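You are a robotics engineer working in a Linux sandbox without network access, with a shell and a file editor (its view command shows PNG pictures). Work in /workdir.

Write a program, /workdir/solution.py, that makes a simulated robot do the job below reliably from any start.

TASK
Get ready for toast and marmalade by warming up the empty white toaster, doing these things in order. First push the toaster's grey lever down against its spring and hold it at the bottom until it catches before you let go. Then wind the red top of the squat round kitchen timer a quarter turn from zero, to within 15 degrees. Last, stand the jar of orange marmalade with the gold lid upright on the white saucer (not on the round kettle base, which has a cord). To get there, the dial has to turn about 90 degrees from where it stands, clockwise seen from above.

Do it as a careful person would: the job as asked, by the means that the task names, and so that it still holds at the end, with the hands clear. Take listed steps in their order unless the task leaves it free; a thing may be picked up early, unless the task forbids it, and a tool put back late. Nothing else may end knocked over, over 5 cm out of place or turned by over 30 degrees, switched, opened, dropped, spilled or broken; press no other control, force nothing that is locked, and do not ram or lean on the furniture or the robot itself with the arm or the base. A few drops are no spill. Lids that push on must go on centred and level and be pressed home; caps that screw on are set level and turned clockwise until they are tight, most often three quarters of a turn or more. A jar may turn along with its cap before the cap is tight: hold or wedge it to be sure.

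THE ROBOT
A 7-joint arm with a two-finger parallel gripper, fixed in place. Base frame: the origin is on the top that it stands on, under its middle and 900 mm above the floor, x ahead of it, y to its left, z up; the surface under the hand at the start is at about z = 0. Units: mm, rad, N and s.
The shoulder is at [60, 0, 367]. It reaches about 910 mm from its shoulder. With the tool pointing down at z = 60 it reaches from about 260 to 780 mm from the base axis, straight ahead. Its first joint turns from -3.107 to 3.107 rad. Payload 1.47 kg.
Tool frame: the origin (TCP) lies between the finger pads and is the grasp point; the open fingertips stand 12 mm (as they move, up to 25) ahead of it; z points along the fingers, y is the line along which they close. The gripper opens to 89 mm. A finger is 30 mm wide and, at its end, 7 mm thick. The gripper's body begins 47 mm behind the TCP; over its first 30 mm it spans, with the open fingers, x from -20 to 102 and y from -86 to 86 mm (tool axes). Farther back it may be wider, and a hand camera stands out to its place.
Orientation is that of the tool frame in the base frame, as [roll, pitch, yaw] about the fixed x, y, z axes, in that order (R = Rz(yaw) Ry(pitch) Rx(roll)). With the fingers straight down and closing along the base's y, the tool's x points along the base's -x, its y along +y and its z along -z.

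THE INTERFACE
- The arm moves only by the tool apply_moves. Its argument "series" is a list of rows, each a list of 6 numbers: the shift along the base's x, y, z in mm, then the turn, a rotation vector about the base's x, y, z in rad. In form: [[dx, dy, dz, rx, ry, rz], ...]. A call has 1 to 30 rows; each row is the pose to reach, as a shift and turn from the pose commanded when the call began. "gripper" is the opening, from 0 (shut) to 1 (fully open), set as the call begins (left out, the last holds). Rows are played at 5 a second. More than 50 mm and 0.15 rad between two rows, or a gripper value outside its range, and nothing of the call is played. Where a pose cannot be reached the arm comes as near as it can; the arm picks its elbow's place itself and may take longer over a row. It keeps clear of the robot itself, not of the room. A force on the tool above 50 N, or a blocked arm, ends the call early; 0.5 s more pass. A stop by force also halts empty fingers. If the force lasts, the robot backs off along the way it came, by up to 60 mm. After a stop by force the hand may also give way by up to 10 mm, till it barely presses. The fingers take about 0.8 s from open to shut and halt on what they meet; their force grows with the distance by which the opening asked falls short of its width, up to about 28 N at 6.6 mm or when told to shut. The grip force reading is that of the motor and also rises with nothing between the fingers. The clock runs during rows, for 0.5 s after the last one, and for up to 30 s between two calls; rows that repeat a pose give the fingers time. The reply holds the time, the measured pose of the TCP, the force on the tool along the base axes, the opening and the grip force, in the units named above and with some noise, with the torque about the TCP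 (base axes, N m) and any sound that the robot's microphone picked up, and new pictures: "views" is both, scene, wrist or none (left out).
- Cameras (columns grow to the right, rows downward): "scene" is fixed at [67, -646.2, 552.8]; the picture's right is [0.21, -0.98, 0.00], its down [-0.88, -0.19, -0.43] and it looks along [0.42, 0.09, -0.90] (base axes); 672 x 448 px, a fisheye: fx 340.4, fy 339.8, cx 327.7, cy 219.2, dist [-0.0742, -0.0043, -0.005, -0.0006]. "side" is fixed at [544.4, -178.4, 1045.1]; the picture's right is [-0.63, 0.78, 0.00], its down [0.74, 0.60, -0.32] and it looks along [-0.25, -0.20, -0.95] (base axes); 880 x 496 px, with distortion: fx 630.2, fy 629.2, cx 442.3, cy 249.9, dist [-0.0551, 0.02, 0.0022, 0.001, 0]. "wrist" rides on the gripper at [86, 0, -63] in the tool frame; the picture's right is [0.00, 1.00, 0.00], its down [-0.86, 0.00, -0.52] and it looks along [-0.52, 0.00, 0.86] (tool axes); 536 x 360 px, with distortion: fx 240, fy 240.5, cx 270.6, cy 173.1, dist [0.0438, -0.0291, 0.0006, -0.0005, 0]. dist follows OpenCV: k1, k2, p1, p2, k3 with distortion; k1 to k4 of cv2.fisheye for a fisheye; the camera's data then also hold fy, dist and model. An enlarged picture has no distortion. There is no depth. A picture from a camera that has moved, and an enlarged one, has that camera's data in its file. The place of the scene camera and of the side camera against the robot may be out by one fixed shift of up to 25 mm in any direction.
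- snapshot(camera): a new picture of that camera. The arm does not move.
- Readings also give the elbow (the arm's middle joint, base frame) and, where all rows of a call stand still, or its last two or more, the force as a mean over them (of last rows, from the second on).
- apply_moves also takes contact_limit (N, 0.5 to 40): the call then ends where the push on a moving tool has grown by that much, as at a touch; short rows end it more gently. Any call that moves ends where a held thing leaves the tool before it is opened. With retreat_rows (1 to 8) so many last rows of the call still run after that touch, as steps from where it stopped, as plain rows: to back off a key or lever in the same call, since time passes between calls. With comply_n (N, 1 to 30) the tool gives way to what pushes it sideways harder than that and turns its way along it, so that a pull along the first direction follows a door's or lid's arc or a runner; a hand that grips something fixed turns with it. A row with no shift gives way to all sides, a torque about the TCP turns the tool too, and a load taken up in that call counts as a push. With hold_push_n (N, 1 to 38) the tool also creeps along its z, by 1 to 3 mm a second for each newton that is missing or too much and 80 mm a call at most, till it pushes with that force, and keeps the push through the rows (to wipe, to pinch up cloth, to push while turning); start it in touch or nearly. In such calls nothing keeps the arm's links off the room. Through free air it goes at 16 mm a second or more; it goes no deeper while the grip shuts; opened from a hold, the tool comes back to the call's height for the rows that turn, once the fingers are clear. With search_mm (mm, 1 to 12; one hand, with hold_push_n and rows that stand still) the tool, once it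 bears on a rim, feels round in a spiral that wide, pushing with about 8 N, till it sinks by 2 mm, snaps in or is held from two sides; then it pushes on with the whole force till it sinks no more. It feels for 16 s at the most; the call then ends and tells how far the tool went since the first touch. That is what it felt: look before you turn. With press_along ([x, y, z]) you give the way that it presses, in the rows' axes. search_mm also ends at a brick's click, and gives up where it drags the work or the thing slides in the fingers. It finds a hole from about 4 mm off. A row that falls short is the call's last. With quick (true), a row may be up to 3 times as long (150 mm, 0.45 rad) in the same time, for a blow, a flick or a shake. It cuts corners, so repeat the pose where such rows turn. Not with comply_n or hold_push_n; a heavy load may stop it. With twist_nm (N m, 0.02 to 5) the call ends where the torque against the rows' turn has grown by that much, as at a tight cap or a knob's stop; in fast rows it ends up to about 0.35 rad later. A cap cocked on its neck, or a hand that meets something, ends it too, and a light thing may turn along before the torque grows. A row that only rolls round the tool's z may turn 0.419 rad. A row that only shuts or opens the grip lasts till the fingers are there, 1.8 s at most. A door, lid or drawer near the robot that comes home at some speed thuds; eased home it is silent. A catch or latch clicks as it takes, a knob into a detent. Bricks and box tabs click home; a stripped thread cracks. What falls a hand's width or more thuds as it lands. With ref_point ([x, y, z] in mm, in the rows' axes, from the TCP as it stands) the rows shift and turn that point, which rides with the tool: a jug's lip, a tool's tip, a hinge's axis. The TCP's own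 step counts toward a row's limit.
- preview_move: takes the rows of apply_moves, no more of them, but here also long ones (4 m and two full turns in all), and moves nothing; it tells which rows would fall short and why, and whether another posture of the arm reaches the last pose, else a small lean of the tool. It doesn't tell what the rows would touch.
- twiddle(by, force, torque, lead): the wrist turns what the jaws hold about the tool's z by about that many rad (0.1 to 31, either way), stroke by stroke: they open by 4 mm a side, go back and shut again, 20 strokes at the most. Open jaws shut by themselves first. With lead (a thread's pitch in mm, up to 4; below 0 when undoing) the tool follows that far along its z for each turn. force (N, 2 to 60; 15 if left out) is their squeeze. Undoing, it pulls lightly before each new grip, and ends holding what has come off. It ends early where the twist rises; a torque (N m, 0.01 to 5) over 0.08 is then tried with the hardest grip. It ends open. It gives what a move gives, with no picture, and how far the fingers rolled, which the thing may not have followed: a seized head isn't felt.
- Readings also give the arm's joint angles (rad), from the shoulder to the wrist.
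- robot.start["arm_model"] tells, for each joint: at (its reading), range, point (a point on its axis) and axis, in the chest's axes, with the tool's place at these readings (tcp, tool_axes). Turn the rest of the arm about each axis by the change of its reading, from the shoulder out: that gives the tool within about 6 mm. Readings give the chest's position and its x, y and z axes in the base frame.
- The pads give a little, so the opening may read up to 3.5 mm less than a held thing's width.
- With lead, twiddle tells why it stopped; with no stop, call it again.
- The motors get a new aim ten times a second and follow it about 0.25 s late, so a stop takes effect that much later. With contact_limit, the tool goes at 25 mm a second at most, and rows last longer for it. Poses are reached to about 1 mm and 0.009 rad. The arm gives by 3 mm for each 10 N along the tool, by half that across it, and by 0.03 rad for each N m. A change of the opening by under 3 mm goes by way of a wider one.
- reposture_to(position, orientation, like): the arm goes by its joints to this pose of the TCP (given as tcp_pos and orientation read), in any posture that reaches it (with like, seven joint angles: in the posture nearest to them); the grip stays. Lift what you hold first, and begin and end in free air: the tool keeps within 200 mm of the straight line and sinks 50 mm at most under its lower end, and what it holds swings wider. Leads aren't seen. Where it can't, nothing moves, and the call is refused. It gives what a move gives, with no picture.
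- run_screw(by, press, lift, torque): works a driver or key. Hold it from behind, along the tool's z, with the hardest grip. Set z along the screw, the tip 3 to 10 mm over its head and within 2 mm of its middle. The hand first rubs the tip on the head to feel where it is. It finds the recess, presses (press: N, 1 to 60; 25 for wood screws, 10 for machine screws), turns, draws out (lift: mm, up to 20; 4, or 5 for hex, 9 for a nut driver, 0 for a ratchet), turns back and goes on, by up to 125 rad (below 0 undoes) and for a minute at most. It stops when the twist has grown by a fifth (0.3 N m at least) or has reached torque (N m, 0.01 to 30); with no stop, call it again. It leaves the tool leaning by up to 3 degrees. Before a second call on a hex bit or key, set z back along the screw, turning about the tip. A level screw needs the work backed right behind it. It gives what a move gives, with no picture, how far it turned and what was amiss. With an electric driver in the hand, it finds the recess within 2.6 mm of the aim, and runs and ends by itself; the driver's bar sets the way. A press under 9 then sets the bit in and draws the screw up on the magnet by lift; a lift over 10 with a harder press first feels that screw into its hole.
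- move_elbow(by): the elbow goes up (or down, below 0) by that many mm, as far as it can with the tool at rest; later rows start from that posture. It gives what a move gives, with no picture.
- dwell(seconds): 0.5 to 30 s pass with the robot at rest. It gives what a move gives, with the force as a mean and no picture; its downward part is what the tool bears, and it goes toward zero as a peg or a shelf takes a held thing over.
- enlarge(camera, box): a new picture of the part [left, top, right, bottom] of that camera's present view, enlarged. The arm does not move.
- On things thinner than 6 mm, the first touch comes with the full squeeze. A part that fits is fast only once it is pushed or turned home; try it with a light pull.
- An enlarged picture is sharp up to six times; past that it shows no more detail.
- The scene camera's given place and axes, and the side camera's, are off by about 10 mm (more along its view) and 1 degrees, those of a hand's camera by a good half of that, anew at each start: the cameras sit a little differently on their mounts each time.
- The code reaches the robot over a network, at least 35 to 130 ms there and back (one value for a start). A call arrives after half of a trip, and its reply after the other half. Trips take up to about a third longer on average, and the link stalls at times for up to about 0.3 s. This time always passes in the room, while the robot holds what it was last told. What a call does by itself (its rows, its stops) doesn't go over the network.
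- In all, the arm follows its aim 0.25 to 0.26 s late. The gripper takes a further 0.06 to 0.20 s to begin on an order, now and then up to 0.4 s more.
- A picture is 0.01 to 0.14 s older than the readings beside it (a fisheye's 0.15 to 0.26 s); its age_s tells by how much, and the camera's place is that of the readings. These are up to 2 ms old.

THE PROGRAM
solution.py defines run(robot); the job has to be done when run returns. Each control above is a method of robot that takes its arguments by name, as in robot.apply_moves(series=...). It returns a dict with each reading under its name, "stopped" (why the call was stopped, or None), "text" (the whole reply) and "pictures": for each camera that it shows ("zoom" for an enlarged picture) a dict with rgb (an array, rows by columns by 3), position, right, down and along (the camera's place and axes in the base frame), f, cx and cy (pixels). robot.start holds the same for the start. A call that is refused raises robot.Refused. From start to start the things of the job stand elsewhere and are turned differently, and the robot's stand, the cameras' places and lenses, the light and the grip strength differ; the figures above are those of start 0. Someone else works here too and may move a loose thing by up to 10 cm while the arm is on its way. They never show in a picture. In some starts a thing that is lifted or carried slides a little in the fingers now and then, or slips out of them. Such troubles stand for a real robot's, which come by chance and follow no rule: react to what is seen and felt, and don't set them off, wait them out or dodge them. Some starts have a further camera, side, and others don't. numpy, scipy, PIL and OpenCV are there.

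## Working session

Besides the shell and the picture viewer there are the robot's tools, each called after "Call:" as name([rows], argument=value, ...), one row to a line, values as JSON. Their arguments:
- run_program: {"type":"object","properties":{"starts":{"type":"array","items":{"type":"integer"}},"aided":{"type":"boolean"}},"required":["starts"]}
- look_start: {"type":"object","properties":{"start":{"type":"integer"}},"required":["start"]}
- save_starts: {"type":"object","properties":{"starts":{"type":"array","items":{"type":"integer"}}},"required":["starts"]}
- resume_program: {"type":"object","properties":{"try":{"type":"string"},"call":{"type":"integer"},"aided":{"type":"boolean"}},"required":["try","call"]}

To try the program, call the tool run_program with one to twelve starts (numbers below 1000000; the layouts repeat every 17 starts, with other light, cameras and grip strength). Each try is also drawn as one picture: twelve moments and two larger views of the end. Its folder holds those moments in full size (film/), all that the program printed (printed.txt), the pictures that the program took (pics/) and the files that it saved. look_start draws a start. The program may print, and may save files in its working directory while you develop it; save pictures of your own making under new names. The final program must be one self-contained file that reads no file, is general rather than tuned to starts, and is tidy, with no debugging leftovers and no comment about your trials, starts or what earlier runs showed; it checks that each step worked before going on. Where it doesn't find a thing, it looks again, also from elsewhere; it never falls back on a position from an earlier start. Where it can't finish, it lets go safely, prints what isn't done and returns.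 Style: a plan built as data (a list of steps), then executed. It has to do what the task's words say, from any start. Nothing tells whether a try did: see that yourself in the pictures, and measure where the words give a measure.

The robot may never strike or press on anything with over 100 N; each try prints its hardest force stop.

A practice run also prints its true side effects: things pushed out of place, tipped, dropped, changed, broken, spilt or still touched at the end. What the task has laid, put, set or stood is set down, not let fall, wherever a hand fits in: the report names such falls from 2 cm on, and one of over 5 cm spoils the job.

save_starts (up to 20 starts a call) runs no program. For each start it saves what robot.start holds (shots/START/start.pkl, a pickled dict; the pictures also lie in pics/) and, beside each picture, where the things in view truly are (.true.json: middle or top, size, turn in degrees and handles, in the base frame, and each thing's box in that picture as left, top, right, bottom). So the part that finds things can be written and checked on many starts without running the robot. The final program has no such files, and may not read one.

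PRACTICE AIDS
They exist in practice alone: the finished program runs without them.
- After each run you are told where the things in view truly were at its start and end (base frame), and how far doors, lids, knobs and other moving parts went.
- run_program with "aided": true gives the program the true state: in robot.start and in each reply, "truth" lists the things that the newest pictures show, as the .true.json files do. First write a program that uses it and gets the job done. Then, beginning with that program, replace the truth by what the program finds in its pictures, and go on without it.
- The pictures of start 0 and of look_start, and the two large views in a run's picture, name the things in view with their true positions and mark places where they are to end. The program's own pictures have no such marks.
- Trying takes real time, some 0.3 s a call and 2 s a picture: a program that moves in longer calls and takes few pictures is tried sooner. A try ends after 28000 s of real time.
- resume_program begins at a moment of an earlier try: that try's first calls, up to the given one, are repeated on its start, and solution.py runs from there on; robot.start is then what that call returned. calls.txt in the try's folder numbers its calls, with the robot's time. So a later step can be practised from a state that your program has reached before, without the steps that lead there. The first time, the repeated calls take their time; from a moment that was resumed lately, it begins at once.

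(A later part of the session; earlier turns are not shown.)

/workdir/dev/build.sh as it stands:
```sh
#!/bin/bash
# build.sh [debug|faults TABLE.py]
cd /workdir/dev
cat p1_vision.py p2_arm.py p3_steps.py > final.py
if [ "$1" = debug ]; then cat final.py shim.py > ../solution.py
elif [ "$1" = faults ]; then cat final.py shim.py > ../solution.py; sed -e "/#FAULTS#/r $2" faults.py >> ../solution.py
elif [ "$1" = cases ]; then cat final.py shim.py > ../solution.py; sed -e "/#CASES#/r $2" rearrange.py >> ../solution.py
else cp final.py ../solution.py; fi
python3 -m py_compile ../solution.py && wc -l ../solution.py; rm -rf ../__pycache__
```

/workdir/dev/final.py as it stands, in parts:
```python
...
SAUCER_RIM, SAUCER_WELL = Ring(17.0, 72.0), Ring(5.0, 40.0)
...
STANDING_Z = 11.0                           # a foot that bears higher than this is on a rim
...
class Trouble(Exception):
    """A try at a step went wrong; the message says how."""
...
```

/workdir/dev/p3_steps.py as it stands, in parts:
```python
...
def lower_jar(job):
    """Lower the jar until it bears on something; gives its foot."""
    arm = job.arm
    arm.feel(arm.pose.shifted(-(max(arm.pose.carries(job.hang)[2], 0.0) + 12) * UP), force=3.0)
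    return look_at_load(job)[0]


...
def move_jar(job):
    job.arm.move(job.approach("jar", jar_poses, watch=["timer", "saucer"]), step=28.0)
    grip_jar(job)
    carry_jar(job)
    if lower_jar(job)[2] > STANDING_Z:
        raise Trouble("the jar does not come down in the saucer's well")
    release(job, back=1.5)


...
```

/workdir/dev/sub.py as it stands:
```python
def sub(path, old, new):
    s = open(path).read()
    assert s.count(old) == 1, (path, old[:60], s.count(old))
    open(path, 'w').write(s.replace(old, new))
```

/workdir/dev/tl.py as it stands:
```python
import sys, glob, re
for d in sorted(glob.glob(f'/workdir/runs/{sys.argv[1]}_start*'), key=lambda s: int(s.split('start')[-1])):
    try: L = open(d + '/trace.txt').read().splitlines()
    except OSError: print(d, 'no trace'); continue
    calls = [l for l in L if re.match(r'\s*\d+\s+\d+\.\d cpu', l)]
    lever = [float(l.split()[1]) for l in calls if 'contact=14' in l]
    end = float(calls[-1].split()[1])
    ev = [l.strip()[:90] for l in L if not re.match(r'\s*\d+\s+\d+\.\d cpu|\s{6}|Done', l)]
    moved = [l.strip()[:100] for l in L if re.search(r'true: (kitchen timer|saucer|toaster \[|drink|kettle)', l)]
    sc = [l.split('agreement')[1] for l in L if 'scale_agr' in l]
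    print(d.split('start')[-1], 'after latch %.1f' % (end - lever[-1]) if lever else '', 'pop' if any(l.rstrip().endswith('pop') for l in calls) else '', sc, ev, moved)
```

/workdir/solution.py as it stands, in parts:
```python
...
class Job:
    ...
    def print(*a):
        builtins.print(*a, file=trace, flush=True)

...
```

```bash
cd /workdir/dev && cat p2_arm.py; cat table4.py; cat sub.py
```

```text
# ---------------------------------------------------------------- the arm

class Pose(namedtuple("Pose", "position heading lean", defaults=(np.zeros(3),))):
    """The TCP, the azimuth of the tool's x, and the fingers' lean from straight down:
    a level vector as long as that angle, with its azimuth counted from the heading."""

    @property
    def axes(self):
        turn = Rotation.from_rotvec(np.radians(self.heading) * UP)
        tip = Rotation.from_rotvec(np.radians(np.cross(self.lean, UP)))
        return (turn * tip).as_matrix() * [1, -1, -1]

    @property
    def roll(self):
        """The heading against the arm's own, which the last joint makes up."""
        return wrap(self.heading - bearing(self.position))

    def carries(self, points):
        """Where points that are given in the tool frame are."""
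        return self.position + points @ self.axes.T

    def shifted(self, shift):
        return self._replace(position=self.position + shift)

    def at_least(self, z):
        return self.shifted(max(0.0, z - self.position[2]) * UP)

    def turned(self, angle):
        return self._replace(heading=self.heading + angle)

    def rolled_to(self, roll):
        return self.turned(roll - self.roll)

    def is_near(self, other, distance, angle):
        return (np.linalg.norm(other.position - self.position) < distance
                and np.hypot(self.turn_to(other), np.linalg.norm(other.lean - self.lean)) < angle)

    def turn_to(self, other):
        """The change of heading that keeps the last joint within its range."""
        return wrap(bearing(other.position) - bearing(self.position)) + other.roll - self.roll

    def line_to(self, other, parts):
        """The poses that lie those parts of the straight way to another."""
        turn = self.turn_to(other)
        return [Pose(self.position + part * (other.position - self.position), self.heading + part * turn,
                     self.lean + part * (other.lean - self.lean)) for part in parts]


def box_points(low, high):
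    return list(product(*(np.linspace(a, b, int((b - a) / 30) + 2) for a, b in zip(low, high))))


HAND = np.vstack([box_points(*box) for box in HAND_BOXES])


def way_through(*stops):
    """Poses close together along straight lines through the stops."""
    return [pose for a, b in zip(stops, stops[1:]) for pose in a.line_to(b, np.linspace(0, 1, 12)[1:])]


def out_of_reach(pose, spare=0.0):
    """By how much the wrist would be too near the arm's foot or too far from its shoulder."""
    wrist, (least, most) = pose.carries(WRIST), WRIST_RANGE
    return max(0.0, least + spare - apart(wrist, SHOULDER), np.linalg.norm(wrist - SHOULDER) - most + spare)


class Arm:
    """The robot's controls in terms of poses, with its latest readings."""

    def __init__(self, robot):
        self.robot = robot
        self.mount = np.zeros(6)
        self.note(robot.start)

    def note(self, reply):
        """Keep the readings of a reply and tell why its call was stopped, if it was."""
        axes = Rotation.from_euler("xyz", reply["orientation"]).as_matrix()
        tilt, toward = np.arccos(np.clip(-axes[2, 2], -1, 1)), azimuth(axes[:, 2])
        heading = azimuth(Rotation.from_rotvec(tilt * direction(toward + 90)).apply(axes[:, 0]))
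        self.pose = Pose(np.array(reply["tcp_pos"], dtype=float), heading,
                         np.degrees(tilt) * direction(toward - heading))
        self.width, self.time = reply["width"], reply["time_s"]
        return reply["stopped"]

    def play(self, poses, **options):
        """Play the poses as rows, under half a turn to a call; tells why it stopped, if it did."""
        start = self.pose
        while poses:
            part = list(takewhile(lambda pose: abs(start.turn_to(pose)) < 165, poses[:30]))
            rows = [np.append(pose.position - start.position,
                              Rotation.from_matrix(pose.axes @ start.axes.T).as_rotvec()).tolist() for pose in part]
            stopped = self.note(self.robot.apply_moves(series=rows, **options))
            if stopped:
                return stopped
            start, poses = part[-1], poses[len(part):]
            if not self.pose.is_near(start, 10.0, 6.0):
                raise Trouble("the arm fell short of its aim")
        return None

    def move(self, *stops, step=45.0, roll_step=21.0, **options):
        """Go through the stops in straight lines, easing in at the last. A stop where the hand
        already is gives a still row, which waits for the fingers if these were told to move."""
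        poses = []
        for number, (start, stop) in enumerate(zip((self.pose, *stops), stops), 1):
            way, tip = np.linalg.norm(stop.position - start.position), np.linalg.norm(stop.lean - start.lean)
            only_rolls = way + tip < 1e-6 and np.linalg.norm(start.lean) < 2
            rows = max(way / step, np.hypot(start.turn_to(stop), tip) / (roll_step if only_rolls else 7.5))
            ease = [0.4] if number == len(stops) else []
            paces = [1.0] * max(1, int(np.ceil(rows - sum(ease)))) + ease
            poses += start.line_to(stop, np.cumsum(paces) / sum(paces))
        stopped = self.play(poses, **options)
        if stopped:
            raise Trouble(stopped)

    def feel(self, pose, force):
        """Go slowly toward a pose; True if something pushed back with that force on the way."""
        rows = int(np.linalg.norm(pose.position - self.pose.position) / 5) + 1
        return bool(self.play(self.pose.line_to(pose, np.arange(1, rows + 1) / rows), contact_limit=force))

    def swing_to(self, pose):
        """Go by the joints, through free air, to a pose with the elbow up and the last joint unwound;
        or in a straight line, if the robot finds no such way."""
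        like = np.radians([bearing(pose.position), 0, 0, 115, 0, 69 - np.linalg.norm(pose.lean), -pose.roll])
        orientation = Rotation.from_matrix(pose.axes).as_euler("xyz")
        try:
            stopped = self.note(self.robot.reposture_to(
                position=pose.position.tolist(), orientation=orientation.tolist(), like=like.tolist()))
        except self.robot.Refused:
            self.move(pose)
        else:
            if stopped:
                raise Trouble(stopped)

    def grip(self, opening):
        self.note(self.robot.apply_moves(series=[[0.0] * 6], gripper=opening))

    def look(self):
        return View(self.robot.snapshot(camera="wrist")["pictures"]["wrist"], self.mount)

    def zoom(self, view, point, radius):
        """An enlarged picture of what lies round a point of the present view."""
        half = view.f * radius / np.linalg.norm(point - view.origin) * np.array([1.5, 1.0])
        middle = np.clip(view.project(point)[0], half, view.rgb.shape[1::-1] - half)
        box = [int(edge) for edge in (*(middle - half), *(middle + half))]
        return View(self.robot.enlarge(camera="wrist", box=box)["pictures"]["zoom"], self.mount)


# ---------------------------------------------------------------- what is known, and kept up to date

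class Job:
    """The arm and the latest knowledge of the things."""

    def __init__(self, robot):
        self.arm = Arm(robot)
        self.start_views = [View(picture) for picture in robot.start["pictures"].values()]
        self.views = []             # the hand's pictures that calibrate its camera
        self.places = {}            # (x, y, 0) by name; the toaster's third number is its azimuth
        self.latched_at = None      # the time at which the lever was pushed down
        self.scale = None           # the ink round the dial at zero, counted from the index mark
        self.index = None           # the azimuth of the index mark
        self.index_seen_at = None   # where the timer stood then
        self.wound = 0.0            # how far the dial has been turned
        self.hang = None            # the held jar's foot in the tool frame
        self.lean = np.zeros(3)     # of the standing jar: a level vector as long as that angle

    def calibrate(self):
        self.arm.mount = calibrate_mount(self.views)

    def track(self, view, name, reach=135.0):
        """Take a thing's place from a picture; False if it doesn't show near where it was."""
        last = self.places[name]
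        found = find(view, name, last, reach)
        if found:
            self.places[name] = min(found, key=lambda place: apart(place, last))
        return bool(found)

    def inspect(self, name):
        """Look at a thing from above, then from further off and from its sides; gives the view that shows it."""
        for distance, roll in ((340.0, 0.0), (450.0, 0.0), (400.0, 35.0), (400.0, -35.0)):
            target = at_height(self.places[name], BULK[name].height)
            tilt = np.clip((apart(target, SHOULDER) - 300) / 8.5, 0, 62)
            pose = Pose(target, bearing(target) + roll, tilt * direction(-roll))
            self.travel(pose.shifted(-pose.axes @ (CAMERA + distance * CAMERA_AIM)))
            self.views.append(self.arm.look())
            if self.track(self.views[-1], name, reach=0.6 * distance):
                return self.views[-1]
        raise Trouble(f"the {name} is not to be seen")

    def crowding(self, poses, body=HAND, skip=()):
        """By how much the body, in any of the poses, comes nearer than a finger's width to a thing."""
        points = np.vstack([pose.carries(body) for pose in poses])
        nearest = 20.0
        for name, place in self.places.items():
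            if name not in skip:
                bulk = BULK[name]
                local = (points - at_height(place, 0.0)) @ direction(np.array([place[2], place[2] + 90])).T
                beyond = np.maximum(np.abs(local) - [bulk.length, bulk.width], 0)
                gaps = np.maximum(np.linalg.norm(beyond, axis=1) - bulk.radius, points[:, 2] - bulk.height)
                nearest = min(nearest, gaps.min())
        return 20.0 - nearest

    def travel(self, goal):
        """Take the empty hand to a pose in free air, over the top of the things if any is near the way."""
        arm = self.arm
        start, end = arm.pose.at_least(DIAL_VIEW_Z), goal
        if self.crowding(way_through(start, end)) > self.crowding([start, end]) + 3:
            top = max(BULK[name].height for name in self.places) + 75
            start, end = start.at_least(top), end.at_least(top)
        if start.position[2] > arm.pose.position[2] + 10:
            arm.move(start)
        arm.swing_to(end)
        if end.position[2] > goal.position[2] + 1:
            arm.move(goal)

    def unmoved(self, before, name, watch):
        """Look whether a thing, and those to watch, are still where they were; search for it if it is gone."""
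        view = self.arm.look()
        for other in watch:
            self.track(view, other)
        if not self.track(view, name):
            self.inspect(name)
            return False
        return all(apart(before[each], self.places[each]) < 20 for each in (name, *watch))

    def approach(self, name, choose_poses, watch):
        """Come close to a thing with open fingers, looking at it from high up and again from there.
        Gives the pose in which to take hold of it."""
        for _ in range(4):
            before = dict(self.places)
            close, grip = choose_poses(self)
            if not self.arm.pose.is_near(close.at_least(TRAVEL_Z), 45.0, 15.0):
                self.travel(close.at_least(TRAVEL_Z))
            if self.unmoved(before, name, watch):
                self.arm.move(close.shifted(self.places[name] - before[name]), gripper=1.0)
                if self.unmoved(before, name, watch):
                    return grip.shifted(self.places[name] - before[name])
        raise Trouble(f"the {name} is never where it was last seen")
FAULTS = {
    0: dict(offset=[(25, 180)]), 1: dict(offset=[(27, 180)]), 5: dict(offset=[(22, 0)]), 6: dict(offset=[(26, -90)]),
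    8: dict(offset=[(22, 130)]), 10: dict(offset=[(26, -140)]), 12: dict(offset=[(24, 170), (24, 170)]), 16: dict(offset=[(22, -30)]),
}
def sub(path, old, new):
    s = open(path).read()
    assert s.count(old) == 1, (path, old[:60], s.count(old))
    open(path, 'w').write(s.replace(old, new))
```

```bash
cd /workdir/dev && python3 - <<'E'
from sub import sub
sub('p3_steps.py','''    if lower_jar(job)[2] > STANDING_Z:
        raise Trouble("the jar does not come down in the saucer's well")
''','''    if lower_jar(job)[2] > SAUCER_RIM.height:
        raise Trouble("the jar bears on something above the saucer")
''')
E
rm -rf __pycache__; cat faults.py; ./build.sh faults table4.py
```

```text
# ---- development fault injection (not in the final program)
_run2 = run
FAULTS = {}
#FAULTS#


def run(robot):
    import os
    f = FAULTS.get(int(os.getcwd().split('start')[-1]), {})
    fake, looks = {}, dict(n=0)
    init = Job.__init__

    def job_init(self, r):
        init(self, r)
        self.start_views = [View(p) for k, p in r.start['pictures'].items() if k not in f.get('drop', ())]
    Job.__init__ = job_init

    track = Job.track

    def faked(self, view, name, **k):
        return True if name in fake else track(self, view, name, **k)
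    Job.track = faked

    unmoved = Job.unmoved

    def counted(self, before, name, watch):
        for n in list(fake):
            if fake[n] == looks['n']:
                del fake[n]
        looks['n'] += 1
        return unmoved(self, before, name, watch)
    Job.unmoved = counted

    gj = grip_jar

    def gripped(job):
        fake.clear()
        gj(job)
    globals()['grip_jar'] = gripped

    for i, step in enumerate(PLAN):
        def act(job, step=step, i=i):
            for (at, name, offset, until) in list(f.get('moved', [])):
                if at == i:
                    f['moved'].remove((at, name, offset, until))
                    job.places[name] = job.places[name] + np.array([*offset, 0.0])
                    print('      FAULT belief', name, np.round(job.places[name]).tolist())
                    looks['n'] = 0
                    if until:
                        fake[name] = until
                    if name == 'timer' and job.index is not None:
                        job.index_seen_at = job.places[name]
                        job.index += f.get('index', 0)
            press = DIAL_PRESS
            if i == 3 and 'press' in f:
                globals()['DIAL_PRESS'] = f.pop('press')
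            try:
                step.act(job)
            finally:
                globals()['DIAL_PRESS'] = press
        PLAN[i] = step._replace(act=act)

    lj = lower_jar

    def lowered(job):
        if f.get('offset') and apart(job.arm.pose.position, job.places['saucer']) < 30:
            d, a = f['offset'].pop(0)
            print('      FAULT offset', d, a)
            job.arm.move(job.arm.pose.shifted(d * direction(bearing(job.places['saucer']) + a)))
            job.latched_at += 1.1
        return lj(job)
    globals()['lower_jar'] = lowered
    play, load = Arm.play, look_at_load
    ref = {}

    def looked(job):
        ref['job'] = job
        return load(job)
    globals()['look_at_load'] = looked

    def slipping(self, poses, **options):
        job = ref.get('job')
        if f.get('slip') and job and job.hang is not None and 'contact_limit' not in options:
            left = [apart(p.carries(job.hang), job.places['saucer']) for p in [self.pose] + poses]
            want = f['slip'][0]
            for k in range(len(poses)):
                if left[k] > want >= left[k + 1] - 3:
                    a = ([self.pose] + poses)[k]
                    at = a.line_to(poses[k], [min(1, (left[k] - want) / (left[k] - left[k + 1]))])[0]
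                    f['slip'].pop(0)
                    print('      FAULT slip at', want)
                    play(self, poses[:k] + [at])
                    play(self, [at], gripper=1.0)
                    up = at.shifted(max(15, 145 - at.position[2]) * UP)
                    play(self, at.line_to(up, [0.5, 1]))
                    play(self, [up], gripper=0.0)
                    return 'the held thing left the tool'
        return play(self, poses, **options)
    Arm.play = slipping
    _run2(robot)
1325 ../solution.py
```

Call:
run_program(starts=[0,1,10,6], aided=true)

```text
start 0: the program ran to its end; ended at 94 s after 86 calls; force stops 0; side effects: none; picture: runs/021_start0/film.png
truly, at the start (base frame, mm): toaster lever middle [666.0, -393.0, 120.0], slid to -0.0 (shut 0.0, open 58.0); dial middle [279.0, -235.0, 48.0], turned to 0.0 degrees (shut 0.0, open 355.0); orange marmalade jar middle [283.0, -456.0, 52.0], turned -156.0 degrees; saucer middle [561.0, -588.0, 10.0], turned 45.0 degrees; lid middle [283.0, -455.0, 100.0], turned -156.0 degrees; drink bottle cap middle [349.0, -26.0, 195.0], turned -93.0 degrees; kitchen timer middle [279.0, -235.0, 17.0], turned 43.0 degrees
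truly, at the end (base frame, mm): toaster lever middle [666.0, -393.0, 62.0], slid to 57.7 (shut 0.0, open 58.0); dial middle [279.0, -235.0, 48.0], turned to 89.3 degrees (shut 0.0, open 355.0); orange marmalade jar middle [549.0, -574.0, 60.0], turned -116.0 degrees; saucer middle [561.0, -588.0, 10.0], turned 45.0 degrees; lid middle [553.0, -579.0, 107.0], turned -116.0 degrees; toaster cancel button middle [591.0, -446.0, 52.0], slid to -0.0 (shut 0.0, open 4.0); browning dial middle [572.0, -387.0, 52.0], turned to 0.0 degrees (shut 0.0, open 270.0); kettle base middle [469.0, -359.0, 12.0], turned -83.0 degrees; toaster middle [707.0, -382.0, 89.0], turned -75.0 degrees; kitchen timer middle [279.0, -235.0, 17.0], turned 43.0 degrees; kettle cord middle [653.0, -167.0, 96.0]; toaster cord middle [815.0, -291.0, 161.0]; oregano jar lid middle [487.0, -48.0, 78.0], turned -53.0 degrees; thyme jar lid middle [507.0, -34.0, 130.0], turned -53.0 degrees
truly, parts that move: toaster lever slides from 0 (shut) to 58 (open) mm: -0 at the start, -0 to 57.9 on the way, 57.7 at the end; dial turns from 0 (shut) to 355 (open) degrees: 0 at the start, 0 to 92.9 on the way, 89.3 at the end; browning dial turns from 0 (shut) to 270 (open) degrees: 0 at the start, 0 to 0 on the way, 0 at the end; toaster cancel button slides from 0 (shut) to 4 (open) mm: -0 at the start, -0 to -0 on the way, -0 at the end
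The jar has slid in the fingers; taking a new grip.
The jar has slid in the fingers; taking a new grip.
      FAULT offset 25 180
The jar is left leaning by 7 degrees.

start 1: the program ran to its end; ended at 99 s after 88 calls; force stops 0; side effects: none; picture: runs/021_start1/film.png
truly, at the start (base frame, mm): toaster lever middle [737.0, -463.0, 120.0], slid to -0.0 (shut 0.0, open 58.0); dial middle [270.0, -317.0, 48.0], turned to 0.0 degrees (shut 0.0, open 355.0); orange marmalade jar middle [317.0, -500.0, 52.0], turned 52.0 degrees; saucer middle [573.0, -672.0, 10.0], turned -45.0 degrees; drink bottle cap middle [419.0, -97.0, 195.0], turned -93.0 degrees; drink bottle middle [419.0, -97.0, 102.0], turned -93.0 degrees; thyme jar lid middle [577.0, -104.0, 130.0], turned -53.0 degrees; cloves jar lid middle [542.0, -58.0, 130.0], turned -53.0 degrees; chilli jar lid middle [507.0, -12.0, 130.0], turned -53.0 degrees; oregano jar lid middle [558.0, -119.0, 78.0], turned -53.0 degrees; cumin jar lid middle [523.0, -73.0, 78.0], turned -53.0 degrees; paprika jar lid middle [488.0, -26.0, 78.0], turned -53.0 degrees; thyme jar middle [605.0, -83.0, 106.0], turned -53.0 degrees; cloves jar middle [570.0, -37.0, 106.0], turned -53.0 degrees; garlic jar lid middle [389.0, 54.0, 114.0], turned -47.0 degrees; mustard powder box middle [502.0, 118.0, 254.0], turned -73.0 degrees
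truly, at the end (base frame, mm): toaster lever middle [737.0, -463.0, 62.0], slid to 57.7 (shut 0.0, open 58.0); dial middle [269.0, -319.0, 48.0], turned to 87.0 degrees (shut 0.0, open 355.0); orange marmalade jar middle [572.0, -671.0, 57.0], turned 58.0 degrees; saucer middle [573.0, -671.0, 10.0], turned -45.0 degrees; lid middle [572.0, -671.0, 105.0], turned 58.0 degrees; kettle base middle [540.0, -429.0, 12.0], turned -83.0 degrees; toaster cancel button middle [661.0, -517.0, 52.0], slid to -0.0 (shut 0.0, open 4.0); browning dial middle [643.0, -458.0, 52.0], turned to 0.0 degrees (shut 0.0, open 270.0); toaster middle [778.0, -452.0, 89.0], turned -75.0 degrees; kitchen timer middle [269.0, -319.0, 17.0], turned -67.0 degrees; kettle cord middle [724.0, -237.0, 96.0]; toaster cord middle [886.0, -361.0, 161.0]
truly, parts that move: toaster lever slides from 0 (shut) to 58 (open) mm: -0 at the start, -0 to 58 on the way, 57.7 at the end; dial turns from 0 (shut) to 355 (open) degrees: 0 at the start, 0 to 90.6 on the way, 87 at the end; browning dial turns from 0 (shut) to 270 (open) degrees: 0 at the start, 0 to 0 on the way, 0 at the end; toaster cancel button slides from 0 (shut) to 4 (open) mm: -0 at the start, -0 to -0 on the way, -0 at the end
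      FAULT offset 27 180
Trying to stand the jar on the saucer: the jar leans by 7 degrees

start 10: the program ran to its end; ended at 100 s after 88 calls; force stops 0; side effects: none; picture: runs/021_start10/film.png
truly, at the start (base frame, mm): toaster lever middle [702.0, -428.0, 120.0], slid to -0.0 (shut 0.0, open 58.0); dial middle [315.0, -514.0, 48.0], turned to 0.0 degrees (shut 0.0, open 355.0); orange marmalade jar middle [229.0, -380.0, 52.0], turned 176.0 degrees; saucer middle [538.0, -636.0, 10.0], turned -45.0 degrees; drink bottle cap middle [384.0, -61.0, 195.0], turned -93.0 degrees; lid middle [229.0, -380.0, 100.0], turned 176.0 degrees; thyme jar lid middle [542.0, -69.0, 130.0], turned -53.0 degrees; kettle base middle [504.0, -394.0, 12.0], turned -83.0 degrees; browning dial middle [607.0, -422.0, 52.0], turned to 0.0 degrees (shut 0.0, open 270.0); drink bottle middle [384.0, -61.0, 102.0], turned -93.0 degrees; oregano jar lid middle [523.0, -84.0, 78.0], turned -53.0 degrees; kettle plug middle [766.0, -163.0, 358.0], turned -45.0 degrees; cloves jar lid middle [507.0, -23.0, 130.0], turned -53.0 degrees; kettle cord middle [688.0, -202.0, 96.0]; cumin jar lid middle [488.0, -37.0, 78.0], turned -53.0 degrees; kitchen timer middle [314.0, -514.0, 18.0], turned -147.0 degrees
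truly, at the end (base frame, mm): toaster lever middle [702.0, -428.0, 62.0], slid to 57.7 (shut 0.0, open 58.0); dial middle [314.0, -515.0, 48.0], turned to 86.3 degrees (shut 0.0, open 355.0); orange marmalade jar middle [537.0, -638.0, 57.0], turned -136.0 degrees; saucer middle [536.0, -636.0, 10.0], turned -47.0 degrees; lid middle [537.0, -638.0, 105.0], turned -136.0 degrees; kitchen timer middle [313.0, -515.0, 18.0], turned -150.0 degrees; kettle base middle [504.0, -394.0, 12.0], turned -83.0 degrees; toaster cancel button middle [626.0, -481.0, 52.0], slid to -0.0 (shut 0.0, open 4.0); browning dial middle [607.0, -422.0, 52.0], turned to 0.0 degrees (shut 0.0, open 270.0); toaster middle [742.0, -417.0, 89.0], turned -75.0 degrees; kettle cord middle [688.0, -202.0, 96.0]; toaster cord middle [851.0, -326.0, 161.0]
truly, parts that move: toaster lever slides from 0 (shut) to 58 (open) mm: -0 at the start, -0 to 57.9 on the way, 57.7 at the end; dial turns from 0 (shut) to 355 (open) degrees: 0 at the start, 0 to 90 on the way, 86.3 at the end; browning dial turns from 0 (shut) to 270 (open) degrees: 0 at the start, 0 to 0 on the way, 0 at the end; toaster cancel button slides from 0 (shut) to 4 (open) mm: -0 at the start, -0 to -0 on the way, -0 at the end
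      FAULT offset 26 -140
Trying to stand the jar on the saucer: the jar leans by 7 degrees

start 6: the program ran to its end; ended at 101 s after 88 calls; force stops 0; side effects: none; picture: runs/021_start6/film.png
truly, at the start (base frame, mm): toaster lever middle [666.0, -393.0, 120.0], slid to -0.0 (shut 0.0, open 58.0); dial middle [226.0, -251.0, 48.0], turned to 0.0 degrees (shut 0.0, open 355.0); orange marmalade jar middle [368.0, -523.0, 52.0], turned -45.0 degrees; saucer middle [543.0, -616.0, 10.0], turned -41.0 degrees; drink bottle cap middle [349.0, -26.0, 195.0], turned -93.0 degrees; thyme jar lid middle [507.0, -34.0, 130.0], turned -53.0 degrees; cloves jar lid middle [472.0, 13.0, 130.0], turned -53.0 degrees; chilli jar lid middle [437.0, 59.0, 130.0], turned -53.0 degrees; kettle plug middle [730.0, -128.0, 358.0], turned -45.0 degrees; mustard powder box middle [431.0, 188.0, 254.0], turned -73.0 degrees; thyme jar middle [534.0, -13.0, 106.0], turned -53.0 degrees; oregano jar lid middle [487.0, -48.0, 78.0], turned -53.0 degrees; cloves jar middle [499.0, 34.0, 106.0], turned -53.0 degrees; cumin jar lid middle [452.0, -2.0, 78.0], turned -53.0 degrees; drink bottle middle [349.0, -26.0, 102.0], turned -93.0 degrees; chilli jar middle [465.0, 80.0, 106.0], turned -53.0 degrees
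truly, at the end (base frame, mm): toaster lever middle [666.0, -393.0, 62.0], slid to 57.7 (shut 0.0, open 58.0); dial middle [224.0, -251.0, 48.0], turned to 89.4 degrees (shut 0.0, open 355.0); orange marmalade jar middle [541.0, -616.0, 57.0], turned -37.0 degrees; saucer middle [541.0, -616.0, 10.0], turned -40.0 degrees; lid middle [541.0, -616.0, 105.0], turned -37.0 degrees; toaster cancel button middle [591.0, -446.0, 52.0], slid to -0.0 (shut 0.0, open 4.0); browning dial middle [572.0, -387.0, 52.0], turned to 0.0 degrees (shut 0.0, open 270.0); kettle base middle [469.0, -358.0, 12.0], turned -83.0 degrees; toaster middle [707.0, -382.0, 89.0], turned -75.0 degrees; kitchen timer middle [224.0, -251.0, 17.0], turned -70.0 degrees; kettle cord middle [653.0, -166.0, 96.0]; toaster cord middle [815.0, -291.0, 161.0]
truly, parts that move: toaster lever slides from 0 (shut) to 58 (open) mm: -0 at the start, -0 to 57.9 on the way, 57.7 at the end; dial turns from 0 (shut) to 355 (open) degrees: 0 at the start, 0 to 93 on the way, 89.4 at the end; browning dial turns from 0 (shut) to 270 (open) degrees: 0 at the start, 0 to 0 on the way, 0 at the end; toaster cancel button slides from 0 (shut) to 4 (open) mm: -0 at the start, -0 to -0 on the way, -0 at the end; grill door turns from 0 (shut) to 88 (open) degrees: -0 at the start, -0 to -0 on the way, -0 at the end
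      FAULT offset 26 -90
Trying to stand the jar on the saucer: the jar leans by 7 degrees
```

```bash
cd /workdir; cd dev; python3 tl.py 021 | tail -40
```

```text
0 after latch 43.0  [' (92, 0.83, 0.09)'] ['The jar has slid in the fingers; taking a new grip.', 'The jar has slid in the fingers; taking a new grip.', 'The jar is left leaning by 7 degrees.'] []
1 after latch 45.4  [' (90, 0.92, 0.14)'] ['Trying to stand the jar on the saucer: the jar leans by 7 degrees'] []
6 after latch 45.2  [' (93, 0.89, 0.16)'] ['Trying to stand the jar on the saucer: the jar leans by 7 degrees'] []
10 after latch 46.2  [' (89, 0.88, 0.19)'] ['Trying to stand the jar on the saucer: the jar leans by 7 degrees'] []
```

```bash
cd /workdir/dev && ./build.sh && awk 'length>120{print FILENAME": "FNR}' ../solution.py; python3 -m pyflakes ../solution.py 2>&1 | head; python3 - <<'E'
import ast,re
s=open('/workdir/solution.py').read()
t=ast.parse(s)
names=set()
for n in ast.walk(t):
    if isinstance(n,(ast.FunctionDef,ast.ClassDef)): names.add(n.name)
for n in t.body:
    if isinstance(n,ast.Assign):
        for x in ast.walk(n.targets[0]):
            if isinstance(x,ast.Name): names.add(x.id)
for n in sorted(names):
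    if len(re.findall(r'\b'+n+r'\b',s))<2: print('unused',n)
print(re.findall(r'(?i)truth|open\(|debug|FAULT|start \d|pickle',s))
E
for p in 1 2 3; do cp p${p}_*.py /tmp/ 2>/dev/null; done; cp p1_vision.py p1_v5.bak; cp p2_arm.py p2_v5.bak; cp p3_steps.py p3_v5.bak
tail -5 ../solution.py
```

```text
1135 ../solution.py
python3.13: No module named pyflakes
unused run
['fault', 'fault', 'fault']
                print(f"Done: {step.goal}.")
                break
        else:
            print("Not done: " + "; ".join(later.goal for later in PLAN[number:]) + ".")
            return
```

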